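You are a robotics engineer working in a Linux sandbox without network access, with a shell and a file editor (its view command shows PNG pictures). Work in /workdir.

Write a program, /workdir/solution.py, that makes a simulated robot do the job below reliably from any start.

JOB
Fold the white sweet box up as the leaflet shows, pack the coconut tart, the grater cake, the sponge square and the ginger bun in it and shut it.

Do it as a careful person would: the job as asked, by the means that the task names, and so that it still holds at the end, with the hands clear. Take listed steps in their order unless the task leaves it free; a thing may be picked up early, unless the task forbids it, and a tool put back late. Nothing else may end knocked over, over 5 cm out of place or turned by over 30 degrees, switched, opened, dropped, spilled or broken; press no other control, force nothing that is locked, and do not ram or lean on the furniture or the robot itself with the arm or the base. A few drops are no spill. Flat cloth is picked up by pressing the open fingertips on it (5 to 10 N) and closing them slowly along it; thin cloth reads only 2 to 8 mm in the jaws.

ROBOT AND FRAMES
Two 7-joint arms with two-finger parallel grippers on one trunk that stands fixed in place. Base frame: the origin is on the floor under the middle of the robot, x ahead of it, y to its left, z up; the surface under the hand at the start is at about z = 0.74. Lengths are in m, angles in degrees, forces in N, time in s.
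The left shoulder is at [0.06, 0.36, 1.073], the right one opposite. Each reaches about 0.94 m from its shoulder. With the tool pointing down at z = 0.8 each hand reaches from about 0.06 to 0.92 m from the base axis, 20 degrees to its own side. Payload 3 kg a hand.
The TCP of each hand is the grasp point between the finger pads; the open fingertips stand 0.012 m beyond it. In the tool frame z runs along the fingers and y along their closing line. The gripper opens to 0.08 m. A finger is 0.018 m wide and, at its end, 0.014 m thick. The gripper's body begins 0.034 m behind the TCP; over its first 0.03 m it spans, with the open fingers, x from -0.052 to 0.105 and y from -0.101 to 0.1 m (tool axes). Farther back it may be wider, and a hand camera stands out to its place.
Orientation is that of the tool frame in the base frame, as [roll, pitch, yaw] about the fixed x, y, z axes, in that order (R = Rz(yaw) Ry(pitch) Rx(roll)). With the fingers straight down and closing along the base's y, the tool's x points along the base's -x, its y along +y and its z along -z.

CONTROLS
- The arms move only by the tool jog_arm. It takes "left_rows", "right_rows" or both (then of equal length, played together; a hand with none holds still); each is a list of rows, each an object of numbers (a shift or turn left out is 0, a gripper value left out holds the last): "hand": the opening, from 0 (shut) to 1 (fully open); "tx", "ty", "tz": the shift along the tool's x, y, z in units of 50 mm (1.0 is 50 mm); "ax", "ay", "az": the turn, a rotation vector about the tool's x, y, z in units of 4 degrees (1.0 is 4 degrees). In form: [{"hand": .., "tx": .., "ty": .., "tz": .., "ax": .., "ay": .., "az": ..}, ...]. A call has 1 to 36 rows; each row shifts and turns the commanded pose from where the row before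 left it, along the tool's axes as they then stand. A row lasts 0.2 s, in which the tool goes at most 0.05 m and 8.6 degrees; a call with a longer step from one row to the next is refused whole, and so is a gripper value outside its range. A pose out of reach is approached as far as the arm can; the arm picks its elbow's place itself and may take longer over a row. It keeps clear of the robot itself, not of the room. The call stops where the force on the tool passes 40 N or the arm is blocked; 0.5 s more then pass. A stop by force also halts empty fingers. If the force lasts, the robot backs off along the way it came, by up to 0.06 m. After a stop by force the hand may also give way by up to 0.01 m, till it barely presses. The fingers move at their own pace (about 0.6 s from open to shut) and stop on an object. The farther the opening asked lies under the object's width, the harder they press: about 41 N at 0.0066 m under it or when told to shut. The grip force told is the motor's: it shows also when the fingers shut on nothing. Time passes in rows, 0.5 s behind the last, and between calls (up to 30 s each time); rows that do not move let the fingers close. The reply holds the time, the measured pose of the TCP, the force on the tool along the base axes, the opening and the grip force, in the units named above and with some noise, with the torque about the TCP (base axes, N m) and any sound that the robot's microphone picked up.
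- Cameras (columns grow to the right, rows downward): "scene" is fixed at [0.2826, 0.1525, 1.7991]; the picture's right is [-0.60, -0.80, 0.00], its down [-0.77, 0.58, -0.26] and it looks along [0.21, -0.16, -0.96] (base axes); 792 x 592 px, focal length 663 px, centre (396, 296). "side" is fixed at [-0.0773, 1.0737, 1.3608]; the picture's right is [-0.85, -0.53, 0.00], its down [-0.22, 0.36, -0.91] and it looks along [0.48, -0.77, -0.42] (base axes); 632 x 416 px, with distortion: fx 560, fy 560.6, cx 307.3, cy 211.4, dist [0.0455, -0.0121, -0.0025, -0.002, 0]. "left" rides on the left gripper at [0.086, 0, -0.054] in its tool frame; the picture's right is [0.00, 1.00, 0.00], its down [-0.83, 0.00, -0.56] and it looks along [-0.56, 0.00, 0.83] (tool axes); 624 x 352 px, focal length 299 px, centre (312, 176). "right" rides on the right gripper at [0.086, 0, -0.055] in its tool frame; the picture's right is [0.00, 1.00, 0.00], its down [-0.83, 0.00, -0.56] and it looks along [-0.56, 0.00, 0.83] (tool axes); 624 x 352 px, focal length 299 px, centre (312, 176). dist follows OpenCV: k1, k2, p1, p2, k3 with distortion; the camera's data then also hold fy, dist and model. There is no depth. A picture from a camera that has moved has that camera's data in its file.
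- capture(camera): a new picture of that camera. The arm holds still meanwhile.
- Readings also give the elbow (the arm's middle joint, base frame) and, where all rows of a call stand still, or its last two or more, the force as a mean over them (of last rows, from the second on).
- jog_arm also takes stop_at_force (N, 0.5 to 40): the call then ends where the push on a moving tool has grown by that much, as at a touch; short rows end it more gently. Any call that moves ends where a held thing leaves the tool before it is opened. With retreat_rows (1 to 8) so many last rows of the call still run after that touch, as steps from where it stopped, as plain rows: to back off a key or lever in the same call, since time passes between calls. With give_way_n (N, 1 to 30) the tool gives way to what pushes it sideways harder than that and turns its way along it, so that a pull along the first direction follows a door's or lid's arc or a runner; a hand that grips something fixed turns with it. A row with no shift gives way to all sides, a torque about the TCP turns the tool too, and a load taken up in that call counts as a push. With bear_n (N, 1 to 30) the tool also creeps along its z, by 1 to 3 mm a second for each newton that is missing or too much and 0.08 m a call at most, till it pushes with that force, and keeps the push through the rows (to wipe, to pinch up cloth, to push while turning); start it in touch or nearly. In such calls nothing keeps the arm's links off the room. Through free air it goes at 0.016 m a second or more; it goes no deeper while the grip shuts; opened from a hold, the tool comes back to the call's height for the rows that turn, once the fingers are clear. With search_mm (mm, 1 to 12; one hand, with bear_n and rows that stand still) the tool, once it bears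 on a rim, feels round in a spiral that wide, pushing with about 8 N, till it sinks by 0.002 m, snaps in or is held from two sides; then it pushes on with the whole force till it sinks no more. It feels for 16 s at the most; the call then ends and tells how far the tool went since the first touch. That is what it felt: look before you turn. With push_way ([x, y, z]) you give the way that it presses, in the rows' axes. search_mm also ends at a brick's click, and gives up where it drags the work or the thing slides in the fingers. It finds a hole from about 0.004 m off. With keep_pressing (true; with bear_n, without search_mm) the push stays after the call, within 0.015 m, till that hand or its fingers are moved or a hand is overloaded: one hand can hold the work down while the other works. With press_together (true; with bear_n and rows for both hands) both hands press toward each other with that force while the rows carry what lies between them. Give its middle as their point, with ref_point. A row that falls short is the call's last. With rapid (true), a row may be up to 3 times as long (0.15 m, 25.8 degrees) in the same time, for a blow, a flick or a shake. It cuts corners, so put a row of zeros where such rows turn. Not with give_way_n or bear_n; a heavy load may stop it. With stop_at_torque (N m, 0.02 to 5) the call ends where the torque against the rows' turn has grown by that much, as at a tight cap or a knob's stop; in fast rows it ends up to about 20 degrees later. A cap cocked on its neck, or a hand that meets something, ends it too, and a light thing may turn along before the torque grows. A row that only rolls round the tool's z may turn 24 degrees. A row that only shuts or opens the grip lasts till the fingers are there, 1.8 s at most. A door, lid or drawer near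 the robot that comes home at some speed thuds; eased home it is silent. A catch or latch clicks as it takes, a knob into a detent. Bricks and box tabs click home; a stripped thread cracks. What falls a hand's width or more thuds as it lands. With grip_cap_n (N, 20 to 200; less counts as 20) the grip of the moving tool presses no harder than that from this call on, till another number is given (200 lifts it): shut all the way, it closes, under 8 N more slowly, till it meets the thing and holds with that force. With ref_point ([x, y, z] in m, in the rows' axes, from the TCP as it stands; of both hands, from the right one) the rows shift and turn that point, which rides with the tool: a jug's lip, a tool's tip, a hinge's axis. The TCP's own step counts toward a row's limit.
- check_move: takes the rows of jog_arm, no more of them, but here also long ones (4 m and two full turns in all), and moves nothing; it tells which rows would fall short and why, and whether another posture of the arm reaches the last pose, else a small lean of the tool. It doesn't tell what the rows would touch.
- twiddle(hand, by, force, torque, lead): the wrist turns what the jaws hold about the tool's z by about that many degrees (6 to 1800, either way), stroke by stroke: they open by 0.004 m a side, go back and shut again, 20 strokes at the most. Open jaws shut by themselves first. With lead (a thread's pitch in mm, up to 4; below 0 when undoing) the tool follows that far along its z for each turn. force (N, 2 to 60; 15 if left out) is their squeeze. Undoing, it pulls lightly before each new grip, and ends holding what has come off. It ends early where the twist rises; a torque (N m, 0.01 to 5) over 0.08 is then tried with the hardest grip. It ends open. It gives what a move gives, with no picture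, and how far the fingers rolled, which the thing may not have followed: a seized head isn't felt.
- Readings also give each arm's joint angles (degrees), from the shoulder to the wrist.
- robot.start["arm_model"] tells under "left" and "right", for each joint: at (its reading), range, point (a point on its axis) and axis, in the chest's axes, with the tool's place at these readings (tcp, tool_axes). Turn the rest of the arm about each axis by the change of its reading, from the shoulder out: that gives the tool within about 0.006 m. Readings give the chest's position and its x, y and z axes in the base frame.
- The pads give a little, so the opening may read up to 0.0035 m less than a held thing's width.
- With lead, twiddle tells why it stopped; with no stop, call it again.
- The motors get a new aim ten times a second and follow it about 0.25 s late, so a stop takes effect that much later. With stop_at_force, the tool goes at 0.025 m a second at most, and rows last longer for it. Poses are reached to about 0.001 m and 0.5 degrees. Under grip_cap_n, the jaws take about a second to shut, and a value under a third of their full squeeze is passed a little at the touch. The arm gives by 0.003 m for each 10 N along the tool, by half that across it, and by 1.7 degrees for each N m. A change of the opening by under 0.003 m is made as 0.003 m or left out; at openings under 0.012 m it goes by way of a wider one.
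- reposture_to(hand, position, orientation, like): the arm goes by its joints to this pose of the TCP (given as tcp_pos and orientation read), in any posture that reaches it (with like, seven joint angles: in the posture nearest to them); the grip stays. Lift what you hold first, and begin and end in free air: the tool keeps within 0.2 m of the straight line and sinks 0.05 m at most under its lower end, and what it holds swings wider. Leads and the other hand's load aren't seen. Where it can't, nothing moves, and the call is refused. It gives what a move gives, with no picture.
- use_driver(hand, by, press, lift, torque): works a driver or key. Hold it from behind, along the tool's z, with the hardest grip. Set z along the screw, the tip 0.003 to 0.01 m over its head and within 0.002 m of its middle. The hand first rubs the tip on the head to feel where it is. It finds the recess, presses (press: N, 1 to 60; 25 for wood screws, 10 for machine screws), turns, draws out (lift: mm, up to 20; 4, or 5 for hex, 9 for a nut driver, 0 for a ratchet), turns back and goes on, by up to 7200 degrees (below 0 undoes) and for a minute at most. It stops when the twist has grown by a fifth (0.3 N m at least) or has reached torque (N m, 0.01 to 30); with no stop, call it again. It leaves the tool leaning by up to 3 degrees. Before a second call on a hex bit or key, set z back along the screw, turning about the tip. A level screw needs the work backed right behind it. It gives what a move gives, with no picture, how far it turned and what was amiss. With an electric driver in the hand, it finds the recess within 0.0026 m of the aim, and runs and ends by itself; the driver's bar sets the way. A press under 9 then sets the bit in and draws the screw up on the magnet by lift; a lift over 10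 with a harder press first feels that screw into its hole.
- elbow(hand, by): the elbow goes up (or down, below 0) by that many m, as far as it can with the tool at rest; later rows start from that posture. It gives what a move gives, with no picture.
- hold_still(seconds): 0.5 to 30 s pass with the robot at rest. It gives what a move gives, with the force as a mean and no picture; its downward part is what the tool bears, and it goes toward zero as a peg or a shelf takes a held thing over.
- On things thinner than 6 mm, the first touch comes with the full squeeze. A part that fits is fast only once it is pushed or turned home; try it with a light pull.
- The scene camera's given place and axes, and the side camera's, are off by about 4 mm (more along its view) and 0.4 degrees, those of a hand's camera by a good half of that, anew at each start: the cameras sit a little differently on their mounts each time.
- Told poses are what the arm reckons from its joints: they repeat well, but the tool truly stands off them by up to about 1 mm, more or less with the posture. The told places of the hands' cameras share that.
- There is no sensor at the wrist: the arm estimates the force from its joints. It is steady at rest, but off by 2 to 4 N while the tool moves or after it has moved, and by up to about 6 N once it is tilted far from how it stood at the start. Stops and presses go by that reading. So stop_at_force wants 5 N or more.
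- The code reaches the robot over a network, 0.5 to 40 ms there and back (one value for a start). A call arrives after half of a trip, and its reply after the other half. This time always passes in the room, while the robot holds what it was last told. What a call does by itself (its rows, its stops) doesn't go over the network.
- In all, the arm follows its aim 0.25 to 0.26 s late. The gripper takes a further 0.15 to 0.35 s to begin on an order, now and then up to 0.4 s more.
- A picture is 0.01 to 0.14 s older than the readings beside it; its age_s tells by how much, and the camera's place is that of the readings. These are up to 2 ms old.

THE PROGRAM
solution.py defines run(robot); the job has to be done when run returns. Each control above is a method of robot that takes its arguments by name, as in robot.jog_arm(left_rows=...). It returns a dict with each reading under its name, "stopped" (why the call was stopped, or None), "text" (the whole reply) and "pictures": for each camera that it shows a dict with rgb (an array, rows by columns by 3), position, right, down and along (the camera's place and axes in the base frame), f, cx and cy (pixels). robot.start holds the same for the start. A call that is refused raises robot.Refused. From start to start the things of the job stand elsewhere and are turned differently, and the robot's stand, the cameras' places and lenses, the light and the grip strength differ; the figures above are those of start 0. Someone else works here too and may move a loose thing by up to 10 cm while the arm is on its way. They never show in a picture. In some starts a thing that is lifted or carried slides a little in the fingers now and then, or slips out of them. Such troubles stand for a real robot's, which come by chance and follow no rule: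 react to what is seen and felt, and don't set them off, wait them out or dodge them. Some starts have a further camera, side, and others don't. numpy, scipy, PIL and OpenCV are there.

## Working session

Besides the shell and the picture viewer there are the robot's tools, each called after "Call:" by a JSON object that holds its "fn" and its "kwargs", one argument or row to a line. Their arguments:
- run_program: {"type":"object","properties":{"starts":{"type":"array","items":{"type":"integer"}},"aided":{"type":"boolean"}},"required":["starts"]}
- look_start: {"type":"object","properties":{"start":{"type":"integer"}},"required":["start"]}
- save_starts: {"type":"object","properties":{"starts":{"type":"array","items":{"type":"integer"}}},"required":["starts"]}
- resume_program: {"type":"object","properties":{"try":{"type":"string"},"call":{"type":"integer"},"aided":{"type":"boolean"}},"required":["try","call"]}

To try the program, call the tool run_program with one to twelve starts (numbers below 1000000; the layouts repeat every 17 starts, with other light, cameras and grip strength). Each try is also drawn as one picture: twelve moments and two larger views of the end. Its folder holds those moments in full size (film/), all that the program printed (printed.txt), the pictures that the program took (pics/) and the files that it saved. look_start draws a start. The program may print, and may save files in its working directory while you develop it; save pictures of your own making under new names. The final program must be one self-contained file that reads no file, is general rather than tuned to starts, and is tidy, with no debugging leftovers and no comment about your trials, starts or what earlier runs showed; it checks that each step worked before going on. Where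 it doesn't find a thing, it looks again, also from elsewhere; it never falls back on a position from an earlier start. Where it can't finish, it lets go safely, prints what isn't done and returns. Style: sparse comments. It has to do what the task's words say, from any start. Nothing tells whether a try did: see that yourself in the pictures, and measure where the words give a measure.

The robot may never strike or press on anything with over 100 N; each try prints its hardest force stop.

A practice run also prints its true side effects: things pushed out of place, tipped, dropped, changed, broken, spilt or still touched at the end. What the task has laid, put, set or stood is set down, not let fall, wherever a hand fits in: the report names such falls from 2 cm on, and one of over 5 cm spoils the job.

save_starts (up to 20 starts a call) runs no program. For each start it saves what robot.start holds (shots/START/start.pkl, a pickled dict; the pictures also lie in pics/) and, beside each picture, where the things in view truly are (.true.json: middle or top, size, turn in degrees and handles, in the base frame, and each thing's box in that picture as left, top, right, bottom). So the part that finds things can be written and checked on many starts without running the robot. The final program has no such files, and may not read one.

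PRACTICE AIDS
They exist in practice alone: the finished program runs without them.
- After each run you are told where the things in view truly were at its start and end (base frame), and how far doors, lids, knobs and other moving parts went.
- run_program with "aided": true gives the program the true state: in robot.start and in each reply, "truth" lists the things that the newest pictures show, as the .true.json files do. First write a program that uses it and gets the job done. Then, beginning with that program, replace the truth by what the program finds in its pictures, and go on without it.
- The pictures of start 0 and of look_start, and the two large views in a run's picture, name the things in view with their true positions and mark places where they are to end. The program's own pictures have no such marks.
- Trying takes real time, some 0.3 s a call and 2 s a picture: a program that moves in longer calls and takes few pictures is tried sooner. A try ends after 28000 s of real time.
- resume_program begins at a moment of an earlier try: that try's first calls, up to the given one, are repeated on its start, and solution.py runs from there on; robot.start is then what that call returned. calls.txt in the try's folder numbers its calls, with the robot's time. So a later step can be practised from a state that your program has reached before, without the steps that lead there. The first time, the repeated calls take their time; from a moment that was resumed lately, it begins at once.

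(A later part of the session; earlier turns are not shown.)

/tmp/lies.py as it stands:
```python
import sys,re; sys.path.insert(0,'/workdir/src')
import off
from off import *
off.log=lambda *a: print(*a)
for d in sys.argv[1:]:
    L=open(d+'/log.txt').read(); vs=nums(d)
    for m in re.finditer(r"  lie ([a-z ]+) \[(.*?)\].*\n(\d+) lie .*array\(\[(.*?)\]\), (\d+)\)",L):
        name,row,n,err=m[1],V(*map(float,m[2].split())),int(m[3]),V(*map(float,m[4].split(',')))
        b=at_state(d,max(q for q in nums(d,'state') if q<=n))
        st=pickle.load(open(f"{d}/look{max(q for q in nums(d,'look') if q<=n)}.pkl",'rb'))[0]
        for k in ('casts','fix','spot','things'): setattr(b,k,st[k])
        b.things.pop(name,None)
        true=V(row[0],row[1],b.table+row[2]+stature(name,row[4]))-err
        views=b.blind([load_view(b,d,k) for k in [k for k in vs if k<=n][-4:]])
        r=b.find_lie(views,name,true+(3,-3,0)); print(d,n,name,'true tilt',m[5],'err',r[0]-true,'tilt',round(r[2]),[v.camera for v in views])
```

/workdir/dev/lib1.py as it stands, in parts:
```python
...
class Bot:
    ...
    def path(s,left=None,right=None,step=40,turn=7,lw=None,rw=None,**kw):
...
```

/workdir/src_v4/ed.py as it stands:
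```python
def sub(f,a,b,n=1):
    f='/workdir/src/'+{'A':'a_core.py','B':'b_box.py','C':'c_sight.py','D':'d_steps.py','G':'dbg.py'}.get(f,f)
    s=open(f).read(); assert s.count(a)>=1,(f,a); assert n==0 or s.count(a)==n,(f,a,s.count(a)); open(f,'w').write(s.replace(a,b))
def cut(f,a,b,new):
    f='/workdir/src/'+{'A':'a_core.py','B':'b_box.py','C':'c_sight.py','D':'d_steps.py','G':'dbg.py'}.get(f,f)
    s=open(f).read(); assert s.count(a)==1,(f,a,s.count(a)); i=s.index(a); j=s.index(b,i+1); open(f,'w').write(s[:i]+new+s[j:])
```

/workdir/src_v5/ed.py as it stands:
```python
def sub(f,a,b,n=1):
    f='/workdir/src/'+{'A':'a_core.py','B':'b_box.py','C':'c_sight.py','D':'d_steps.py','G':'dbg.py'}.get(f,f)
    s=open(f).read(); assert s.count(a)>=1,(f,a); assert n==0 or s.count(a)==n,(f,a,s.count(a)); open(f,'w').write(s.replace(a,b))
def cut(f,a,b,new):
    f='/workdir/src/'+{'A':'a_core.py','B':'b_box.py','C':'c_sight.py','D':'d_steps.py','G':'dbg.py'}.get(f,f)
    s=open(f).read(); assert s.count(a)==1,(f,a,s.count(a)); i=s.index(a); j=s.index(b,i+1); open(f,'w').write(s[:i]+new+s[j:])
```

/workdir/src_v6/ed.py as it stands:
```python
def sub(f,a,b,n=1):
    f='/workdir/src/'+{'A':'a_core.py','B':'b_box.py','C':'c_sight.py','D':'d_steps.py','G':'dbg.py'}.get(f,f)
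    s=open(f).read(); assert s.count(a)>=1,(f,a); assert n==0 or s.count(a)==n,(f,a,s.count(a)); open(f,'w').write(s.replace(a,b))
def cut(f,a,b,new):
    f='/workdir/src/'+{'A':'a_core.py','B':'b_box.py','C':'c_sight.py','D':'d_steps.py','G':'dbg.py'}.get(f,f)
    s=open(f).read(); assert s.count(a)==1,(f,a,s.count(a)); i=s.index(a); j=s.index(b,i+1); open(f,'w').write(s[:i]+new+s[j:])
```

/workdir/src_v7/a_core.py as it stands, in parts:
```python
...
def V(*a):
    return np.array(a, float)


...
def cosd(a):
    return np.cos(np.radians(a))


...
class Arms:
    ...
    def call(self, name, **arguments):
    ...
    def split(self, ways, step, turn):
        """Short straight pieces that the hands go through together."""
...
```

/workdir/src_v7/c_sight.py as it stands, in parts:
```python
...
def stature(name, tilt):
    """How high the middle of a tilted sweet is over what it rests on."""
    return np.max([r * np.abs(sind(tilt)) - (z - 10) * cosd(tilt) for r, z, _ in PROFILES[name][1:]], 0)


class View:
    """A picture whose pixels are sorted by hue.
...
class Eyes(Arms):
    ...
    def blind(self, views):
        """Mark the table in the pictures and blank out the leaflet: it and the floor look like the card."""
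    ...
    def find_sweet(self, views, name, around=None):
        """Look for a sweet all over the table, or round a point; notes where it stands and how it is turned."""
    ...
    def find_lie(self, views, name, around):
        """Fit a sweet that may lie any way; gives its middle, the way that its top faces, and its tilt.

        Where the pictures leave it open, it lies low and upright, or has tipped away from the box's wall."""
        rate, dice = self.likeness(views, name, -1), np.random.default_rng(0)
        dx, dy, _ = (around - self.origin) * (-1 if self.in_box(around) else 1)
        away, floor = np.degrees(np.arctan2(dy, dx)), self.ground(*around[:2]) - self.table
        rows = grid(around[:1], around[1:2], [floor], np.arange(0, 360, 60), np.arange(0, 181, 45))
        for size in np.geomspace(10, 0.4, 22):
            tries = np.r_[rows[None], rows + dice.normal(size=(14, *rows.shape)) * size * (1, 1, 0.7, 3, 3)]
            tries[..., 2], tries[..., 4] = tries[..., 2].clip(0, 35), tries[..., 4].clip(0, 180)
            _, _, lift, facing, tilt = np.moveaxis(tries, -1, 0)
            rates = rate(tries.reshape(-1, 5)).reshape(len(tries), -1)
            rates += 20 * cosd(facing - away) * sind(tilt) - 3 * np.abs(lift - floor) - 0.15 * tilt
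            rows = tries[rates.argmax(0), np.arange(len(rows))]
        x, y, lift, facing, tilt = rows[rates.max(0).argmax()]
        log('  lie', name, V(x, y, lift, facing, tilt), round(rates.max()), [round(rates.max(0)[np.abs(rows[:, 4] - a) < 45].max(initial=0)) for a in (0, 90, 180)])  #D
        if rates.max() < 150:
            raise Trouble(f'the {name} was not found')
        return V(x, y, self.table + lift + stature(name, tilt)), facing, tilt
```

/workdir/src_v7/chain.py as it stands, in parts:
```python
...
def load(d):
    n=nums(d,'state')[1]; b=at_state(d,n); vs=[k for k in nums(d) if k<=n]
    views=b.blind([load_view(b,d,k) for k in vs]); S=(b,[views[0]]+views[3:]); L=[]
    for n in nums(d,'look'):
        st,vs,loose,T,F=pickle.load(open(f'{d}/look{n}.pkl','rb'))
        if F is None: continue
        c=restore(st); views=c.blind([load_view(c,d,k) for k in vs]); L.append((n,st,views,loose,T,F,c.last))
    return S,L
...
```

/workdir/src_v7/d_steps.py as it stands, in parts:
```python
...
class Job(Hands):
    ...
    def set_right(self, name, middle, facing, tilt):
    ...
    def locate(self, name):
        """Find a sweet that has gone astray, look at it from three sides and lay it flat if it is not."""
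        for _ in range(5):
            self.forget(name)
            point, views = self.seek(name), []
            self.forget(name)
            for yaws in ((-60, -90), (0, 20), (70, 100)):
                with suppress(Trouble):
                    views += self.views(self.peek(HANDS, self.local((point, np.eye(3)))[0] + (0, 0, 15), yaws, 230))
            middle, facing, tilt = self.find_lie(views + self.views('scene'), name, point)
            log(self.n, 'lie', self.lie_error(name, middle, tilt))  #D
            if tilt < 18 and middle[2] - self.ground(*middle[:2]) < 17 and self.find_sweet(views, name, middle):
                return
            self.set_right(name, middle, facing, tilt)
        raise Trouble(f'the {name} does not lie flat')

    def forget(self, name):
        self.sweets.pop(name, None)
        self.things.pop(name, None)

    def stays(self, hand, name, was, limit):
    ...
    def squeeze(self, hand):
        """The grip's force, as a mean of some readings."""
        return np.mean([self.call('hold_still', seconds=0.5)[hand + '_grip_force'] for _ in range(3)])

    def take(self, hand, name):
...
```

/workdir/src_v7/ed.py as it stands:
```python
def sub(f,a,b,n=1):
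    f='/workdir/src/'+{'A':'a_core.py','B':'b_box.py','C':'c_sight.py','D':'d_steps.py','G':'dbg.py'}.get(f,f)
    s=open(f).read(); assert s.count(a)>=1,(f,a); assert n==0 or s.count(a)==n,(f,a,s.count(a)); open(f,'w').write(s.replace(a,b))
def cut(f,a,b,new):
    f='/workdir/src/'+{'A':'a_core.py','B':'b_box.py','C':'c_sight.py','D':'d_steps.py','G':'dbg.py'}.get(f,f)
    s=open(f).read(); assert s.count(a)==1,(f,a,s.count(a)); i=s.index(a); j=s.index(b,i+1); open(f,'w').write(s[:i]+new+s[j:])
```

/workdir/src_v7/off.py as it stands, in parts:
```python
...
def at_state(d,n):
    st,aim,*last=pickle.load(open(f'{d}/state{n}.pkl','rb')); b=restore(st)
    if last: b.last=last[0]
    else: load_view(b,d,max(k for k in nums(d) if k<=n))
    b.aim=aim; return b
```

```bash
cd /workdir && ls runs/173_start1700/pics | grep png | tail -52 | tr '\n' ' '; cat runs/173_start1700/pics/796_right.json; sed -n 660,690p runs/173_start1700/calls.txt | awk '{printf "%s %s %s; ",$1,$2,$4}'; ls runs/174_start1700/state*; cat src/vl.py; sed -n '/    def choose(/,/^# ---/p' src/a_core.py
```

```text
639_left.png 640_right.png 641_right.png 644_right.png 646_right.png 666_right.png 672_scene.png 673_left.png 674_right.png 675_right.png 680_right.png 685_scene.png 686_left.png 687_right.png 688_right.png 691_right.png 693_right.png 708_right.png 714_scene.png 715_left.png 716_right.png 717_right.png 734_scene.png 737_left.png 741_right.png 744_scene.png 745_left.png 746_right.png 748_right.png 750_right.png 752_right.png 753_scene.png 757_scene.png 759_left.png 763_right.png 766_scene.png 767_left.png 768_right.png 770_right.png 772_right.png 774_right.png 775_scene.png 779_scene.png 781_left.png 785_right.png 788_scene.png 789_left.png 790_right.png 792_right.png 794_right.png 796_right.png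 797_scene.png {"position": [0.5927, -0.2227, 0.9586], "right": [-1.0, -0.0048, 0.0045], "down": [-0.0015, 0.8288, 0.5596], "along": [-0.0063, 0.5596, -0.8288], "f": 299.1, "cx": 312.0, "cy": 176.0, "age_s": 0.098}660 855.9 hold_still; 661 856.9 hold_still; 662 857.8 jog_arm; 663 859.0 hold_still; 664 860.0 hold_still; 665 861.0 hold_still; 666 862.0 hold_still; 667 863.0 hold_still; 668 864.0 hold_still; 669 865.0 hold_still; 670 865.0 capture; 671 866.2 jog_arm; 672 868.8 jog_arm; 673 869.8 hold_still; 674 870.8 hold_still; 675 871.8 hold_still; 676 871.8 capture; 677 872.0 capture; 678 872.1 capture; 679 872.3 capture; 680 875.1 jog_arm; 681 876.1 hold_still; 682 877.1 hold_still; 683 878.1 hold_still; 684 879.1 hold_still; 685 880.1 hold_still; 686 881.2 hold_still; 687 885.5 jog_arm; 688 886.6 jog_arm; 689 888.1 jog_arm; 690 889.4 jog_arm; runs/174_start1700/state0.pkl
runs/174_start1700/state154.pkl
runs/174_start1700/state160.pkl
runs/174_start1700/state178.pkl
runs/174_start1700/state195.pkl
runs/174_start1700/state210.pkl
runs/174_start1700/state227.pkl
runs/174_start1700/state233.pkl
runs/174_start1700/state248.pkl
runs/174_start1700/state38.pkl
runs/174_start1700/state392.pkl
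runs/174_start1700/state399.pkl
runs/174_start1700/state422.pkl
runs/174_start1700/state441.pkl
runs/174_start1700/state477.pkl
runs/174_start1700/state513.pkl
runs/174_start1700/state556.pkl
runs/174_start1700/state603.pkl
runs/174_start1700/state650.pkl
runs/174_start1700/state693.pkl
runs/174_start1700/state740.pkl
runs/174_start1700/state94.pkl
# vl.py dir n [k]: redo look n offline and draw it
import sys; sys.path.insert(0,'/workdir/src')
from off import *
def redo(d,n):
    st,vs,loose,T,F=pickle.load(open(f'{d}/look{n}.pkl','rb'))
    b=restore(st); views=b.blind([load_view(b,d,k) for k in vs]); return b,views,loose,T,F
if __name__=='__main__':
    d,n=sys.argv[1],int(sys.argv[2]); b,views,loose,T,F=redo(d,n)
    if 'true' in sys.argv: b.angles.update(T); b.spot=F
    elif 'prior' not in sys.argv:
        try: b.look(views=views,loose=loose)
        except Trouble as t: print(t)
    print(b.spot,F,{k:(round(a),T.get(k)) for k,a in b.angles.items() if abs(a)>2})
    show(b,views,k=float(sys.argv[3]) if len(sys.argv)>3 else 1,cols=2)
    def choose(self, variants, hands=HANDS, busy=False, near=()):
        """The best plan for a job of one hand; with busy, the other hand has to stay where it is."""
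        found = []
        for hand in hands:
            there = balls(OTHER[hand], self.joints(OTHER[hand]) if busy else PARK)
            for plan in self.plans(hand, variants, near):
                plan.room = min(plan.room, arm_gap(plan.body, there).min() - 10)
                found += [plan] * int(plan.room > 0)
        if not found:
            raise Trouble('no posture reaches the work')
        return max(found, key=lambda p: self.merit(p.room, p.cost))

    def choose_pair(self, hand, own, *others, together=False):
        """The best plans for one hand that holds the work and for each job of the other hand meanwhile."""
        holds = self.plans(hand, own)
        jobs = [self.plans(OTHER[hand], variants) for variants in others if holds]
        best, top = None, -np.inf
        for hold in holds:
            if self.merit(hold.room, hold.cost) <= top:
                break
            works = [self.partner(hold, plans, together) for plans in jobs]
            room = min([hold.room] + [room for room, _ in works])
            merit = self.merit(room, hold.cost + np.mean([work.cost for _, work in works])) if room > 0 else -np.inf
            if merit > top:
                best, top = (room, [hold] + [work for _, work in works]), merit
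        if best is None:
            raise Trouble('no two postures reach the work together')
        for plan in best[1]:
            plan.room = best[0]
        return best[1]

    def partner(self, hold, plans, together):
        """Which of the plans goes best with the other hand's, and the room that they leave."""
        def moments(plan):
            return plan.body[np.linspace(0, len(plan.body) - 1, 5).round().astype(int)]

        best, top = (0, None), -np.inf
        for plan in plans:
            if self.merit(plan.room, plan.cost) <= top:
                break
            gap = arm_gap(moments(plan), moments(hold)) if together else arm_gap(plan.body, hold.body[-1])
            room = min(plan.room, gap.min() - 10)
            if room > 0 and self.merit(room, plan.cost) > top:
                best, top = (room, plan), self.merit(room, plan.cost)
        return best

    def route(self, hand, goal):
        """Postures to pass on the way to goal, and the least clearance."""
        start, other = self.joints(hand), balls(OTHER[hand], self.joints(OTHER[hand]))
        t = np.linspace(0, 1, 13)[:, None]

        def offset(q, dy, dz):
            p, R = tool_pose(hand, q)
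            return follow(hand, q[None], (p + V(0, -dy, dz) * MIRROR[hand], R), 8)[0][0]

        def clearance(way):
            P = balls(hand, np.vstack([a + (b - a) * t for a, b in zip(way, way[1:])]))
            gaps = arm_gap(P, other) - 10, solid_gap(P, self.blocks())
            return min(g.min() + max(0, 25 - min(g[0], g[-1])) for g in gaps)

        ways = [[], [offset((start + goal) / 2, 0, 100)], [offset(start, 0, 120), offset(goal, 0, 120)],
                [offset(start, 150, 30), offset(goal, 150, 30)], [PARK],
                [offset(start, 0, 150), PARK, offset(goal, 0, 150)],
                [offset(start, 150, 80), PARK, offset(goal, 150, 80)]]
        rated = [(way + [goal], clearance([start] + way + [goal])) for way in ways]
        return max(rated, key=lambda r: min(r[1], 20) - len(r[0]))

    def travel(self, hand, goal, pose=None):
        """Go through free air to a posture, and to the pose that goes with it."""
        way, clearance = self.route(hand, goal)
        if clearance < 0:
            raise Trouble('no clear way for the arm')
        for q in way:
            start = self.joints(hand)
            n = int(np.abs((q - start) * V(1, 1, 1, 1, 1, 1, 0.3)).max() // 70) + 1
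            for k in range(1, n + 1):
                like = start + (q - start) * k / n
                last = pose and q is goal and k == n
                p, R = self.true(hand, self.world(pose), -1, like) if last else tool_pose(hand, like)
                try:
                    reply = self.call('reposture_to', hand=hand, position=(p / 1000).tolist(), like=like.tolist(),
                                      orientation=Rotation.from_matrix(R).as_euler('xyz', degrees=True).tolist())
                finally:
                    self.aim[hand] = self.measured(hand)
                if reply['stopped']:
                    raise Trouble(reply['stopped'])
                self.aim[hand] = p, R

    def park(self, hand):
        if np.abs(self.joints(hand) - PARK).max() > 5:
            self.travel(hand, PARK)

    def park_both(self):
        for hand in sorted(HANDS, key=lambda hand: -self.route(hand, PARK)[1]):
            self.park(hand)

    def start(self, plan, busy=False):
        """Bring the hand to the plan's first pose, with the other hand out of its way unless that is busy."""
        other = OTHER[plan.hand]
        if not busy and (arm_gap(plan.body, balls(other, self.joints(other))).min() < 60
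                         or self.route(plan.hand, plan.path[0])[1] < 20):
            self.park(other)
        self.begun[plan.hand] = plan.path[0]
        try:
            self.travel(plan.hand, plan.path[0], plan.poses[0])
        except Trouble:
            self.barred[plan.hand].append(plan.path[0])
            raise
        return plan.hand
```

```bash
cd /workdir && cat > /tmp/b17.py <<'E'
import sys; sys.path.insert(0,'/workdir/src')
import off
from off import *
off.log=lambda *a: print(*a)
def pv(b,d,f):
    j=json.load(open(f'{d}/pics/{f}.json')); j['rgb']=cv2.imread(f'{d}/pics/{f}.png')[...,::-1]; c=f.split('_')[1]
    v=View(c,j,b.fix[c],np.zeros((7,6)),b.casts[c]); v.rgb=j['rgb']; return v
b=at_state('runs/174_start1700',650); d='runs/173_start1700'
b.forget('ginger bun')
for fs in (['748_right','750_right','752_right','753_scene'],['770_right','772_right','774_right','775_scene']):
    views=b.blind([pv(b,d,f) for f in fs])
    r=b.find_lie(views,'ginger bun',V(591,-92,752)); print(r,b.find_sweet(views[:3],'ginger bun',r[0]))
    b.forget('ginger bun')
COL=np.array([(40,40,160),(200,200,200),(90,160,200),(20,60,110),(200,80,255),(0,230,255),(60,90,110),(10,50,140)],np.uint8)
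cv2.imwrite('/tmp/m.png',np.vstack([np.hstack([v.rgb[100:320,200:440,::-1] for v in views]),np.hstack([COL[v.kind][100:320,200:440] for v in views])]))
print(b.things['board'])
E
python /tmp/b17.py
```

```text
  lie ginger bun [590.9 -92.1   4.7   0.8 175.4] 1723 [1679, 0, 1723]
  find ginger bun [590.9 -92.1 -60.5] 3.0 0.93 0.01
(array([590.9, -92.1, 754.8]), np.float64(0.7748753122396281), np.float64(175.40339683558992)) True
  lie ginger bun [591.1 -91.8   5.4  35.6 175.5] 1717 [1672, 0, 1717]
  find ginger bun [591.1 -91.8 -36.2] 3.0 0.92 0.01
(array([591.1, -91.8, 755.5]), np.float64(35.598491474676024), np.float64(175.469620964081)) True
(array([ 617., -213.,  746.]), array([[ 1. , -0.2,  0. ],
       [ 0.2,  1. ,  0. ],
       [ 0. ,  0. ,  1. ]]), array([ 47.5, 162.5,   6. ]))
```

View /tmp/m.png

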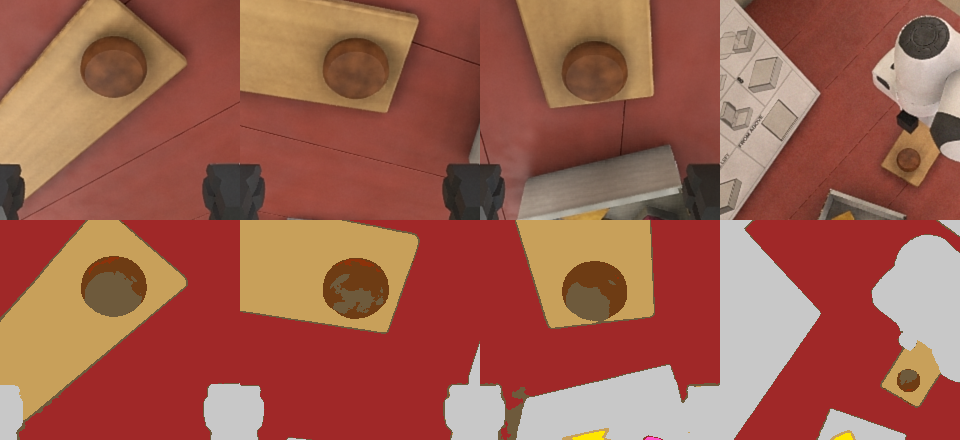

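```bash
cd /workdir && grep -n "take\|keep" runs/174_start1700/log.txt | cut -c1-80 | tr '\n' ';'; echo; python /tmp/fal.py runs/167_start88 2>&1 | grep "  lie"; grep -h "  lie ginger" runs/1*/log.txt; echo; for n in tart cake square bun; do echo $n; for d in runs/17[14]_*; do awk -v n="$n" '/ sweet /{cur=$0} / keep /{ if (index(cur,n"\x27")) printf "%.1f/%.2f ",$3,$4}' $d/log.txt | cut -c1-60; echo -n "| "; done; echo; done
```

```text
187:524 take 55 55.4 0.06666666666666667;188:529 take 48.6 48.800000000000004 0.9666666666666668;189:532 keep 48.800000000000004 0.6333333333333333;191:539 keep 48.800000000000004 0.7333333333333334;194:547 keep 48.800000000000004 0.7666666666666666;205:567 take 50 49.8 0.10000000000000002;206:572 take 43.8 43.9 0.0;207:577 take 40 40.300000000000004 1.0999999999999999;208:580 keep 40.300000000000004 0.9;209:586 keep 41.9 3.9666666666666663;212:594 keep 41.6 3.6;223:614 take 51 50.5 0.06666666666666667;224:619 take 44.9 44.6 0.06666666666666667;225:624 take 41.8 42.6 1.8;226:627 keep 42.6 1.7;227:633 keep 43.6 4.566666666666666;230:641 keep 43.9 4.533333333333333;241:661 take 55 55.4 0.0;242:666 take 48.6 48.800000000000004 0.9666666666666668;243:669 keep 48.800000000000004 0.4000000000000001;245:676 keep 48.800000000000004 0.9666666666666667;248:684 keep 48.800000000000004 0.8333333333333334;
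  lie coconut tart [653.7 172.2   4.5   9.1  69.6] 783 [0, 783, 372]
  lie grater cake [526.9   0.8   0.  290.5  90.3] 910 [0, 910, 107]
  lie sponge square [611.7  31.7   0.  288.9  90.8] 677 [452, 677, 452]
  lie ginger bun [411.8  88.2   0.  313.1 176. ] 1689 [1658, 0, 1689]
  lie ginger bun [412.3  87.7   0.  266.1 177. ] 1277 [1266, 0, 1277]
  lie ginger bun [379.8 -15.9   0.  266.4 176.8] 1577 [1567, 0, 1577]
  lie ginger bun [372.5 -40.6   0.  274.1 176.5] 1662 [1640, 0, 1662]
  lie ginger bun [382.9 -67.    0.  275.5 176.2] 1671 [1656, 0, 1671]
  lie ginger bun [391.2 -88.9   0.  307.8 176.1] 1655 [1643, 0, 1655]
  lie ginger bun [ 411.2 -116.5    0.   254.1  176.3] 1657 [1641, 0, 1657]
  lie ginger bun [ 403.7 -135.1    0.   277.8  176.6] 1641 [1635, 0, 1641]
  lie ginger bun [ 406.1 -103.9    0.   268.1  176.1] 1654 [1636, 0, 1654]
  lie ginger bun [ 400.1 -112.7    0.   266.1  175.9] 1651 [1634, 0, 1651]
  lie ginger bun [ 408.  -135.3    0.   259.2  176.2] 1655 [1641, 0, 1655]
  lie ginger bun [ 413.4 -158.5    0.   288.1  175.7] 1675 [1666, 0, 1675]
  lie ginger bun [ 424.8 -168.2    0.3  160.4    6.8] 1634 [1634, 0, 1630]
  lie ginger bun [412.3  87.7   0.  258.4 176.7] 1288 [1253, 0, 1288]
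  lie ginger bun [404.2   3.2   0.  283.3 176.4] 1574 [1546, 0, 1574]
  lie ginger bun [394.5  11.2   0.  267.3 176. ] 1523 [1488, 0, 1523]
  lie ginger bun [387.8  23.1   0.  268.7 177.1] 1500 [1465, 0, 1500]
  lie ginger bun [378.4  10.7   0.  279.6 176.6] 1538 [1500, 0, 1538]
  lie ginger bun [390.  -12.4   0.  260.7 176.4] 1588 [1559, 0, 1588]
  lie ginger bun [397.   -6.8   0.  267.3 176. ] 1569 [1529, 0, 1569]
  lie ginger bun [398.  -19.2   0.   -6.2 177. ] 1612 [1582, 0, 1612]
  lie ginger bun [386.  -16.3   0.   42.3 178. ] 1630 [1605, 0, 1630]
  lie ginger bun [409.8 -31.8   0.  133.4 180. ] 1664 [1632, 0, 1664]
  lie ginger bun [412.2  87.8   0.  317.8 175.7] 1301 [1271, 0, 1301]
  lie ginger bun [410.2 -61.8   0.  229.3  89.2] 992 [596, 992, 623]
  lie ginger bun [422.  -54.    0.  204.2   2.8] 1646 [1646, 0, 1571]

tart
49.4/2.60 48.6/0.87 48.6/0.93 48.6/0.93 49.0/0.87 49.0/0.60 
| 48.6/1.03 48.6/0.73 48.6/0.77 
| 48.9/0.70 49.2/1.63 49.2/1.73 
| 48.8/0.83 48.8/1.10 48.8/0.80 
| 48.5/1.23 48.5/1.27 48.5/1.13 
| 48.6/0.60 48.6/0.97 48.6/0.40 
| 47.8/1.10 47.8/0.80 47.8/0.70 
| 48.7/1.60 48.7/1.70 48.7/1.63 
| 48.5/0.90 48.5/1.00 48.5/0.83 
| 48.9/1.27 48.9/0.67 48.9/0.83 48.9/0.87 48.9/0.77 48.9/0.93 
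| 48.2/1.10 48.2/1.10 48.2/1.07 
| 48.8/0.63 48.8/0.73 48.8/0.77 
| 
cake
44.0/1.63 45.2/4.33 45.2/4.37 
| 40.7/2.63 41.2/4.13 41.2/4.40 
| 39.5/1.20 39.5/1.20 39.5/1.37 
| 39.4/1.40 39.4/1.47 39.4/1.50 
| 39.9/1.70 40.9/4.23 40.6/4.13 
| 45.1/3.70 45.1/3.70 45.1/4.30 
| 40.0/1.07 40.0/0.90 40.2/1.27 
| 44.4/2.50 44.7/3.90 44.7/3.60 
| 40.3/1.57 40.8/3.43 40.5/3.43 
| 40.4/1.10 41.3/3.17 41.3/3.40 
| 43.7/1.07 43.7/1.10 43.7/1.23 
| 40.3/0.90 41.9/3.97 41.6/3.60 
| 
square
43.2/3.77 44.8/0.00 45.4/1.30 46.2/2.87 46.4/3.87 
| 45.0/0.87 45.6/2.30 46.5/4.30 
| 46.2/3.60 46.3/3.90 46.1/3.33 
| 45.5/1.77 45.1/0.03 45.1/0.93 42.7/4.40 42.5/3.67 42.2/3.40 
| 43.9/1.30 43.9/1.77 43.9/1.77 
| 44.1/1.23 45.1/3.40 44.4/0.03 42.3/3.70 42.3/3.67 42.3/3.67 
| 42.1/2.40 42.4/3.33 42.4/3.27 
| 44.1/4.10 44.1/3.60 44.1/4.27 
| 41.8/3.43 41.8/3.77 41.8/3.57 
| 41.8/1.27 43.0/3.83 42.9/3.17 
| 46.3/4.47 46.1/3.27 46.1/3.97 
| 42.6/1.70 43.6/4.57 43.9/4.53 
| 
bun
48.8/1.10 48.8/0.93 48.8/0.97 
| 48.8/1.03 48.8/1.00 48.8/0.60 
| 48.6/4.20 49.0/0.77 49.0/0.83 
| 48.6/0.87 48.6/0.93 48.6/1.17 
| 48.8/0.67 48.8/0.67 49.2/1.03 
| 48.3/1.13 48.3/0.90 48.3/1.13 
| 48.6/0.93 48.6/0.63 48.6/0.33 
| 48.7/1.00 48.7/0.90 48.7/0.90 
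| 48.5/1.07 48.5/1.13 48.5/0.83 
| 49.0/0.80 49.0/0.93 49.0/1.17 
| 48.8/0.87 48.8/1.00 48.8/0.93 
| 48.8/0.40 48.8/0.97 48.8/0.83 
| 
```

```bash
cd /workdir && PYTHONPATH=src python - <<'E'
from ed import *
sub('C',"""            tries[..., 2], tries[..., 4] = tries[..., 2].clip(0, 35), tries[..., 4].clip(0, 180)
            _, _, lift, facing, tilt = np.moveaxis(tries, -1, 0)
""","""            _, _, lift, facing, tilt = np.moveaxis(tries, -1, 0)
            tilt[:] = tilt.clip(0, 180)
            lift[:] = lift.clip(np.maximum(floor + 10 - stature(name, tilt), 0), 35)
""")
sub('D','''        """The grip's force, as a mean of some readings."""
        return np.mean([self.call('hold_still', seconds=0.5)[hand + '_grip_force'] for _ in range(3)])
''','''        """The grip's force, as a mean of some readings; of more where they leave it open whether the jaws are empty."""
        forces = []
        while len(forces) < (9 if forces and 0.15 < np.mean(forces) < 0.6 else 3):
            forces.append(self.call('hold_still', seconds=0.5)[hand + '_grip_force'])
        return np.mean(forces)
''')
E
python /tmp/b17.py | grep lie; python /tmp/lies.py runs/171_start100 runs/171_start122 runs/171_start93 2>&1;  python /tmp/fal.py runs/167_start88 2>&1 | grep "true tilt"
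```

```text
  lie ginger bun [591.1 -92.   11.5 232.9   1.2] 1679 [1679, 0, 1594]
  lie ginger bun [591.2 -91.8  11.5 234.3   1.2] 1673 [1673, 0, 1594]
  lie coconut tart [559.4 -87.8   8.5 206.9  10.8] 612 [612, 0, 0]
runs/171_start100 500 coconut tart true tilt 0 err [1.4 1.2 0.1] tilt 11 ['right', 'right', 'right', 'scene']
  lie coconut tart [469.7 -74.1   0.  179.1   0.3] 1174 [1174, 0, 0]
runs/171_start100 537 coconut tart true tilt 0 err [ 0.7 -1.1  0.1] tilt 0 ['left', 'left', 'right', 'scene']
  lie coconut tart [469.8 -74.1   0.  210.3   2.4] 1205 [1205, 0, 0]
runs/171_start100 558 coconut tart true tilt 0 err [ 0.8 -1.1  0.8] tilt 2 ['left', 'left', 'right', 'scene']
  lie sponge square [ 719.  -121.3   12.   166.8    0. ] 1729 [1729, 0, 1703]
runs/171_start100 1007 sponge square true tilt 0 err [ 1.  -0.3 -0. ] tilt 0 ['right', 'right', 'right', 'scene']
  lie sponge square [ 591.4 -162.7   12.    18.1    0. ] 1921 [1921, 0, 1894]
runs/171_start122 618 sponge square true tilt 0 err [1.4 0.3 0. ] tilt 0 ['right', 'right', 'right', 'scene']
  lie sponge square [ 520.5 -134.2    0.   380.4    0. ] 1517 [1517, 0, 1490]
runs/171_start122 650 sponge square true tilt 0 err [0.5 0.8 0. ] tilt 0 ['right', 'right', 'right', 'scene']
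  lie sponge square [606.6  99.6   1.4 -24.6   3.9] 1141 [1141, 0, 1121]
runs/171_start93 642 sponge square true tilt 0 err [0.6 0.6 0. ] tilt 4 ['left', 'left', 'right', 'scene']
coconut tart true tilt 72 [-243.  -84.  -25.] (array([-1.3,  0.2,  1.2]), 349, 70) 7 5.0s 1.9s 1.6s
grater cake true tilt 90 [ -3.  -9. -21.] (array([-0.1, -0.2,  1. ]), 271, 90) 24 6.8s 2.1s 2.2s
sponge square true tilt 90 [  7.  -8. -22.] (array([-1.3, -0.3,  1.1]), 269, 91) 24 6.2s 2.2s 2.6s
ginger bun true tilt 176 [-1.  0. -9.] (array([-0.9,  0.1,  1. ]), 293, 177) 4 5.8s 2.1s 3.8s
```

```bash
cd /workdir && PYTHONPATH=src python - <<'E'
from ed import *
sub('D',"""            self.set_right(name, middle, facing, tilt)
        raise""","""            try:
                self.set_right(name, middle, facing, tilt)
            except Trouble:
                if abs(cosd(tilt)) > 0.85 and self.find_sweet(views, name, middle):
                    return
                raise
        raise""")
E
python src/vl.py runs/174_start11720 769 2; python - <<'E'
import cv2
im=cv2.imread('/tmp/m.png'); print(im.shape); cv2.imwrite('/tmp/m.png',im[:704,200:1150])
E
grep -h -A6 "pressed" runs/17[14]_*/log.txt runs/16[0-4]_*/log.txt | grep look | cut -c1-120
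```

```text
[565.1 117.4  20.3] [565. 117.  20.] {'front': (88, 89.4), 'top': (90, 87.3), 'inner': (90, 91.8), 'back': (92, None), 'lid': (82, 90.7), 'flap': (92, 100.0), 'far side': (89, None), 'far back ear': (87, None), 'far front ear': (90, 89.6), 'far wing': (80, None), 'near side': (90, 89.3), 'near back ear': (93, 90.0), 'near front ear': (89, 89.6), 'near wing': (90, 87.8)}
(1184, 3168, 3)
1146 look rs d1 sh0.99 [560. 117.  20.] err[ 0.9  0.7 -0. ] WT=90(83) IW=90(96) LID=88(91)~0.5 FL=92(100) 0.6s
766 look rs d1 sh0.98 [592. 117.   8.] err[0.4 1.5 0.5] WT=90(83) IW=90(96) LID=97(91)~4.7 FL=92(100) 0.6s
741 look rs d0 sh0.99 [562. 118.  20.] err[0.5 0.7 0.4] WT=90(83) IW=90(96) LID=88(91)~0.7 FL=92(100) 0.7s
803 look rs d0 sh0.99 [561. 117.  20.] err[0.6 1.1 0.3] WT=90(84) IW=90(95) LID=87(91)~0.8 FL=92(100) 0.7s
715 look rs d0 sh0.99 [563. 116.  20.] err[0.8 1.  0.2] LID=89(91)~1.4 FL=92(100) LB=85(90) 0.6s
790 look rs d0 sh0.99 [569. 117.  22.] err[0.4 0.2 0.2] WT=90(85) IW=90(94) LID=89(91)~0.5 FL=92(100) 0.5s
720 look rs d0 sh0.99 [562. 119.  20.] err[ 1.   1.  -0.2] WT=90(79) IW=90(100) LID=89(91)~0.5 FL=92(100) LB=84(90) 0.7s
737 look rs d1 sh0.99 [565. 119.  20.] err[-0.3  1.2  0. ] WT=90(83) IW=90(96) LID=88(91)~0.5 FL=92(100) 0.6s
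866 look rs d1 sh0.99 [497. 152.  20.] err[0.3 0.6 0.4] WT=90(81) IW=90(98) LID=88(91)~0.9 FL=92(100) 0.8s
769 look rs d1 sh0.99 [565. 117.  20.] err[0.1 0.4 0.3] LID=82(91)~1.0 FL=92(100) 0.8s
792 look rs d0 sh0.98 [565. 117.  20.] err[-0.2  0.3  0.2] LID=88(91)~4.3 FL=92(100) 0.9s
722 look rs d0 sh0.99 [560. 149.  20.] err[-1.2 -0.  -0. ] LID=89(91)~0.6 FL=92(100) LB=86(90) 0.7s
752 look rs d1 sh0.99 [560. 117.  21.] err[1.2 0.2 0.1] WT=90(85) IW=90(94) LID=91(91)~0.6 FL=92(100) 0.8s
690 look rs d1 sh0.99 [561. 151.  20.] err[ 0.2  0.8 -0. ] WT=90(82) IW=90(98) LID=89(91)~0.5 FL=92(100) LB=86(90) 0.8s
939 look rs d0 sh0.99 [612.  77.   8.] err[-0.1  0.  -0. ] WT=90(82) IW=90(97) LID=89(91)~0.5 FL=92(100) 0.7s
681 look rs d1 sh0.99 [563. 116.  21.] err[ 0.3 -0.1 -0.5] WT=90(81) IW=90(98) LID=89(91)~1.0 FL=92(100) 0.7s
657 look rs d0 sh0.99 [562. 113.  20.] err[ 0.8 -0.7  0. ] WT=90(82) IW=90(98) LID=91(91)~1.0 FL=92(99) 0.7s
738 look rs d0 sh0.99 [495. 148.  20.] err[-0.6  0.3 -0.2] WT=90(83) IW=90(96) LID=87(91)~1.0 FL=92(100) 0.8s
700 look rs d0 sh0.98 [561. 116.  21.] err[-0.4  0.9 -0.5] WT=90(82) IW=90(97) LID=88(91)~1.0 FL=92(100) 0.8s
768 look rs d0 sh0.99 [563. 117.  20.] err[ 0.1  0.2 -0.1] WT=90(84) IW=90(95) LID=88(91)~0.8 FL=92(100) 0.8s
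677 look rs d0 sh0.99 [562. 115.  21.] err[ 0.1  0.5 -0.3] WT=90(81) IW=90(98) LID=90(91)~0.5 FL=92(100) 0.7s
685 look rs d1 sh0.99 [561. 116.  20.] err[ 0.3  1.1 -0.3] WT=90(80) IW=90(99) LID=89(91)~0.5 FL=92(100) 0.8s
687 look rs d1 sh0.99 [561. 152.  20.] err[ 0.1  0.5 -0.4] WT=90(83) IW=90(96) LID=89(91)~0.5 FL=92(100) LB=86(90) 0.8s
712 look rs d0 sh0.98 [565. 116.  20.] err[ 0.5  1.3 -0.3] WT=90(82) IW=90(97) LID=85(91)~1.0 FL=92(100) LB=85(90) 0.8s
755 look rs d1 sh0.99 [559. 114.  21.] err[-2.5 -0.7 -0.3] WT=90(81) IW=90(98) LID=89(91)~0.5 FL=92(100) LS=93(89) 0.8s
694 look rs d1 sh0.99 [563. 117.  20.] err[ 0.8  0.7 -0.1] WT=90(84) IW=90(95) LID=88(91)~0.7 FL=92(100) 0.9s
751 look rs d0 sh0.99 [560. 118.  19.] err[-1.1  1.2  0.4] WT=90(85) IW=90(94) LID=88(91)~0.5 FL=92(100) LB=86(90) LW=92
714 look rs d0 sh0.99 [565. 117.  20.] err[ 1.1  0.9 -0.3] WT=90(81) IW=90(98) LID=89(90)~0.7 FL=92(100) 0.9s
702 look rs d2 sh0.99 [563. 117.  21.] err[-0.4  1.   0.4] WT=90(82) IW=90(98) LID=88(91)~0.5 FL=92(100) LB=86(90) 0.8s
722 look rs d1 sh0.99 [593. 117.   8.] err[ 0.7  0.5 -0.1] LID=89(91)~0.5 FL=92(100) LB=85(90) LW=92(88) 0.8s
722 look rs d0 sh0.91 [562. 118.  20.] err[0.1 0.9 0.3] WT=89(84) IW=90(95) LID=16(91)~15.0 FL=92(100) 0.8s
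747 look rs d0 sh0.91 [562. 118.  20.] err[-0.1  0.8  0.3] WT=90(84) IW=90(95) LID=16(91)~15.0 FL=92(100) 0.8s
774 look ls d0 sh0.99 [562. 118.  20.] err[-0.2  0.8  0.4] WT=90(84) IW=90(95) LID=96(91)~4.1 FL=92(100) 0.8s
680 look rs d1 sh0.99 [566. 114.  20.] err[0.6 1.3 0. ] LID=88(91)~0.7 FL=92(100) 0.8s
686 look rs d0 sh0.99 [561. 113.  21.] err[ 0.   0.6 -0.2] WT=90(83) IW=90(96) LID=88(91)~0.5 FL=92(100) 0.8s
694 look rs d0 sh0.98 [560. 114.  20.] err[ 0.  -1.5  0.1] WT=90(85) IW=90(94) LID=88(91)~0.7 FL=92(100) 0.8s
689 look rs d1 sh0.98 [536. 187.  18.] err[ 1.2  1.5 -0. ] WT=90(85) IW=90(94) LID=88(91)~0.6 FL=92(100) 0.8s
705 look rs d1 sh0.99 [559. 113.  20.] err[ 0.2 -0.2 -0.6] WT=90(82) IW=90(97) LID=89(92)~0.7 FL=92(100) 0.8s
689 look rs d0 sh0.98 [593. 117.   8.] err[0.2 0.1 0.4] WT=90(81) IW=90(98) LID=98(91)~4.8 FL=92(100) LB=85(90) 0.7s
688 look rs d1 sh0.99 [561. 119.  20.] err[-0.6  1.8  0.2] WT=90(80) IW=90(99) LID=89(91)~0.6 FL=92(100) 0.7s
767 look rs d0 sh0.99 [496. 148.  20.] err[-0.1 -0.7  0.2] WT=90(84) IW=90(96) LID=89(91)~0.6 FL=92(100) 0.7s
736 look rs d0 sh0.99 [559. 117.  20.] err[-0.3  1.2 -0.1] WT=90(84) IW=90(95) LID=89(91)~1.0 FL=92(100) LB=86(90) 0.7s
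```

View /tmp/m.png

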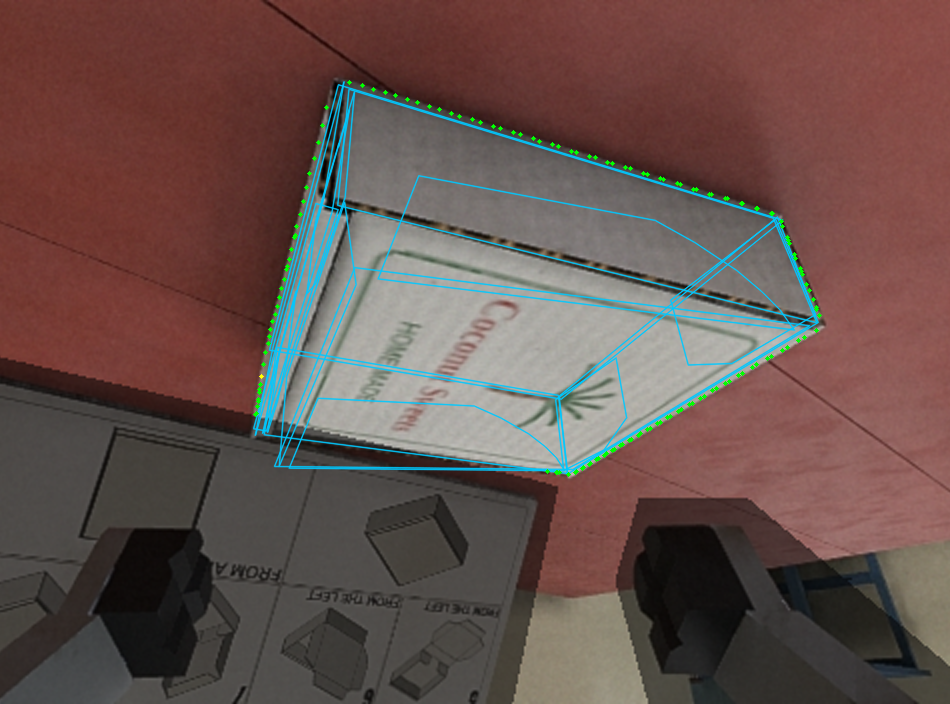

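```bash
cd /workdir && sed -n '/    def clearance(self, spot/,/^class Job/p' src/d_steps.py; sed -n '/    def plans(/,/    def choose(/p' src/a_core.py; sed -n 176,214p src/d_steps.py; grep -n "plan\|==\|make_room\|carry" runs/174_start10218/log.txt | sed -n '/fold_lid_parts/,/bend_lid/p' | cut -c1-110
```

```text
    def clearance(self, spot, overhang=15):
        """How far the box would be there from other things, and from hanging too far over the table's edge."""
        P = np.vstack([(C + np.roll(C, 1, 0) * t) / (1 + t) for C in corners(self.angles).values() for t in (0, 0.5, 2)])
        P = V(*spot[:2], self.table) + P @ Rz(spot[2]).T
        others = self.blocks(but=('tray', 'lid', *self.packed))
        x, low, high = self.top
        to_edge = min(P[:, 0].min() - x, P[:, 1].min() - low, high - P[:, 1].max())
        return min(block_gap(P, others).min(), overhang + to_edge)

    def room(self, spot, stages):
        """The least room that the arms would have for some stages with the box there; failing ones go to the front."""
        here, self.spot = self.spot, V(*spot)
        try:
            least = np.inf
            for stage in list(stages):
                least = min(least, (self.pair(stage)[0] if stage in PAIRS else self.choose(*SINGLES[stage])).room)
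            return least
        except Trouble:
            stages.insert(0, stages.pop(stages.index(stage)))
            return 0
        finally:
            self.spot = here

    def slide_path(self, spot):
        """Spots on a way to another that keeps off other things, or None."""
        least = min(self.clearance(self.spot), 12) - 3
        for via in ((self.spot + spot) / 2, V(*spot[:2], self.spot[2]), V(*self.spot[:2], spot[2]),
                    V(self.spot[0], spot[1], self.spot[2]), V(spot[0], *self.spot[1:])):
            way = [a + (b - a) * t for a, b in ((self.spot, via), (via, spot)) for t in (0.25, 0.5, 0.75, 1)]
            if min(map(self.clearance, way)) > least:
                return way
        return None

    def along(self, pose, spot):
        """Where a pose ends up when it goes with the box to another spot."""
        return self.local((V(*spot[:2], self.table) + Rz(spot[2]) @ pose[0], Rz(spot[2]) @ pose[1]))

    def make_room(self, best, *stages):
        """Move the box, if need be, to where the arms can do the first of the stages, and if possible all."""
        def fine(spot, stages, margin):
            return self.clearance(spot) > margin - 8 and self.room(spot, stages) > margin

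        if fine(self.spot, [stages[0]], 10):
            return
        spots = V(*best) + grid(np.arange(-160, 101, 32), np.arange(-105, 211, 35), np.arange(-36, 37, 12))
        from_best, from_here = (np.linalg.norm((spots - s) * (1, 1, 3), axis=1) for s in (best, self.spot))
        spots = spots[np.argsort(from_best + 0.2 * from_here)]
        spots = [spot for spot in spots if self.clearance(spot) > 12][:90]
        for wanted, margin, count in ((list(stages), 15, 20), ([stages[0]], 15, 45), ([stages[0]], 3, 90)):
            if margin < 10 and fine(self.spot, wanted, margin):
                return
            for spot in spots[:count]:
                if fine(spot, wanted, margin) and self.carry(spot):
                    return
        if self.room(self.spot, [stages[0]]) <= 0:
            raise Trouble('there is no room to go on')

    def carry(self, spot):
        """Slide the box to a spot by a side, or by its front wall once that is made; False if there is no way."""
        way, walled = self.slide_path(spot), self.angles['front'] > 80
        if walled:
            handles = {key: (poses[1], tipped(poses[1], 3, 3)) for key, poses in tray_ways().items()}
        else:
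            handles = {(s, r): (g, moved(g, dz=1.5)) for s in SIDES for a in [self.angles[SIDES[s] + ' side']] if a > 50
                       for r in ROLLS for g in [side(s, r, 40).pinch(a, 14)]}
        try:
            plan = way and self.choose({key: from_above(g) + [self.along(up, s) for s in way[1::2]]
                                        for key, (g, up) in handles.items()})
        except Trouble:
            return False
        if not plan:
            return False
        log(self.n, 'carry', self.spot, spot)  #D
        hand, (g, up) = self.arrive(plan), handles[plan.key]
        self.seize(hand, g, 9 if walled else 2)
        self.go(hand, up, *[self.along(up, s) for s in way], self.along(g, spot), step=14, turn=3)
        self.spot = V(*spot)
        self.note_box()
        self.let_go(hand)
        self.look(hand, 'scene')
        return True

    def nudge(self):
        """Push the flat blank by an edge to where its far side can be folded."""
        stages, least = ['far flip', 'stroke'], min(self.clearance(self.spot, 200), 12) - 3
        for reach in (30, 55, 80, 110, 150):
            for yaw, edge in ((0, (130, 65)), (-90, (0, -191)), (180, (-130, 65)), (90, (0, 338))):
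                d = Rz(yaw)[:, 0]
                spot = self.spot - reach * self.axes @ d
                if self.clearance(spot, 130) < least or self.room(spot, stages) < 15:
                    continue
                push = {(lean, r): [foot(*(edge + d[:2] * (9 + k)), z, tool(yaw, lean, r), 76)
                                    for k, z in ((10, 70), (10, 5), (10, 0), (-reach, 0))]
                        for lean in (0, -12) for r in ROLLS}
                try:
                    plan = self.choose(push)
                except Trouble:
                    continue
                log(self.n, 'nudge', yaw, reach)  #D
                hand = self.arrive(plan)
                self.grip(hand, 76)
                self.go(hand, plan.poses[1])
                self.go(hand, plan.poses[2], step=3)
                self.go(hand, plan.poses[3], step=6)
                self.st('nudged', hand)  #D
                self.spot = self.spot - reach * self.axes @ d
                self.go(hand, moved(self.pose(hand), *(5 * d[:2]), 5), moved(self.pose(hand), dz=70))
                return self.look(hand, 'scene')


# ---------------------------------------------------------------- the job

# where both arms reach best: for the tray's walls, for the lid, and for shutting
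TRAY_SPOT, LID_SPOT, SHUT_SPOT = (560, 200, 4), (575, 195, 2), (560, 120, 20)
TRIES = 4
# balls on the open fingers, the gripper's body and the wrist, in the tool frame
HAND = np.vstack([grid((-9, 9), (-46, -32, 32, 46), (12, -5, -22), [0]), BALLS[BALL_LINK == 7][:-8, [1, 2, 3, 5]],
                  (0, 0, -135, 62), (0, 0, -190, 80)])


class Job(Hands):
    def plans(self, hand, variants, near=()):
        """All workable postures for each variant, a list of poses under some key; earlier ones are preferred."""
        found, blocks = [], self.blocks(but=('tray', 'lid', *near))
        for rank, (key, poses) in enumerate(variants.items()):
            way = [self.world(p) for p in poses]
            x, y, _ = way[0][0] * MIRROR[hand] - SHOULDER
            seeds = [(np.degrees(np.arctan2(y, x)) - 0.7 * swivel, 35, swivel, 100, 0, 50, roll)
                     for swivel in (-75, -50, -25, 0, 25, 50, 75) for roll in (-160, -45, 70)]
            q, miss = follow(hand, np.vstack([seeds, self.joints(hand)]), way[0], 22)
            q = q[miss < 1]
            for posture in self.barred[hand]:
                q = q[np.abs(q - posture).max(1) > 15]
            q = q[np.unique(np.round(q / 8), axis=0, return_index=True)[1]]
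            if not len(q):
                continue
            path, worst = [q], np.zeros(len(q))
            for a, b in zip(way, way[1:]):
                for pose in between(a, b, pieces(a, b, 70, 20)):
                    q, miss = follow(hand, q, pose, 4)
                    path.append(q)
                    worst = np.maximum(worst, miss)
            path = np.stack(path, 1)
            body = balls(hand, path)
            slack = np.minimum(path - LOW, HIGH - path).min(-1)
            spare = np.interp(path[..., 3], (32, 41, 48, 70), (0, 4, 16, 60))
            low = (body[..., 2] - BALL_R)[..., BALL_LINK < 7].min(-1) - self.table - 50
            room = np.minimum.reduce([4 * (slack - 2), spare, low, 2 * solid_gap(body, blocks)]).min(1)
            change = np.abs(path[:, 0] - self.joints(hand)) @ V(1, 1, 1, 1, 1, 1, 0.4)
            cost = min(2, 12 / len(variants)) * rank + 0.03 * change + 0.04 * np.abs(path[:, 0, [2, 4]]).sum(1)
            found += [Plan(hand, key, poses, *f) for f, w in zip(zip(path, body, room, cost), worst) if w < 1]
        return sorted((p for p in found if p.room > 0), key=lambda p: -self.merit(p.room, p.cost))

    @staticmethod
    def merit(room, cost):
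        return min(room, 40) - cost

    def choose(self, variants, hands=HANDS, busy=False, near=()):

def tipped(pose, a, lift=0.0):
    """The pose when the tray is tipped about its front edge."""
    return moved(about(pose, (0, -88, 0), Rx(a)), dz=lift)


def tray_ways(tip=30):
    """Ways to hold the tray by its front wall."""
    return {(r, lean): from_above(g, tipped(g, tip, tip), g) for lean in (0, 20) for r in ROLLS
            for g in [about(front_wall(r, -83.5, 27.5), (0, -83.5, 40), Ry(-lean))]}


UPRIGHT = V(86, 4, -14)


def flap_pose(roll, back, lid, bend, tip=0, out=0):
    """The jaws on the flap."""
    grasp = astride(0, 323 + out, 90, roll + 90)
    return tipped(riding('flap', {'back': back, 'lid': lid, 'flap': bend}, grasp), tip, tip)


def flap_ways(back=-3, lid=0, bend=0, tip=30):
    return {r: [flap_pose(r, back, lid, bend, tip, 50), flap_pose(r, back, lid, bend, tip), flap_pose(r, *UPRIGHT),
                c.pinch(70, 15), c.pinch(122, 15), c.pose(-30, 5, 0)] for r in ROLLS for c in [flap(r)]}


def wing_ways(s):
    return {r: [c.pose(35, 130, 0), c.pinch(70, 15), c.pinch(122, 15)] for r in ROLLS for c in [wing(s, r)]}


def behind(total, tip=0):
    """The shut fingers on the outside of the lid, which stands at the angle `total` to the base."""
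    R = tool(90, np.interp(total + tip, (35, 55, 90, 130, 180), (55, 45, 30, 22, 8)))
    lid = np.interp(total, (0, 40, 90, 140, 180), (0, 8, 20, 50, 90))
    r = np.interp(total, (0, 90, 140, 180), (130, 148, 140, 135))
    p, P = tipped(riding('lid', {'back': total - lid, 'lid': lid}, (V(0, 135.5 + r, 0), np.eye(3))), tip, tip)
    return at(p - 9 * abs(P[:, 2] @ R[:, 0]) * P[:, 2], (0, 0, 12), R)


139:404 == fold_lid_parts t=616
140:404 carry [464.7 272.8   4.3] [511. 265.  14.]
141:404 plan r (0, 0) room 60
145:417 make_room lid 12.8s
146:417 plan r (0, 0) room 16
149:424 == fold_flap t=646
150:424 plan l 0 room 43
157:446 == fold_wing 1 t=685
158:446 plan l 0 room 33
164:465 == fold_wing -1 t=713
167:478 plan l (-40, 0) room 44
168:481 plan r (50, 0) room 60
170:486 == fold_lid_parts t=743
171:486 carry [511.6 262.4  14.8] [511. 265.  14.]
172:486 plan r (0, 0) room 60
176:499 make_room lid 13.5s
179:504 plan l (-40, 0) room 44
180:506 plan r (50, 0) room 60
182:511 == fold_lid_parts t=793
183:511 make_room lid 0.5s
184:511 plan r (0, 0) room 14
187:518 == fold_wing -1 t=803
190:525 plan l (-40, 0) room 43
191:527 plan r (50, 0) room 60
193:532 == fold_lid_parts t=825
194:532 carry [510.1 264.4  14.3] [511. 265.  14.]
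195:532 plan r (0, 0) room 60
199:545 make_room lid 12.3s
200:545 plan r (0, 0) room 15
203:552 == fold_wing -1 t=859
204:552 plan l 0 room 15
210:574 plan l 0 room 44
214:593 == bend_lid t=929
```

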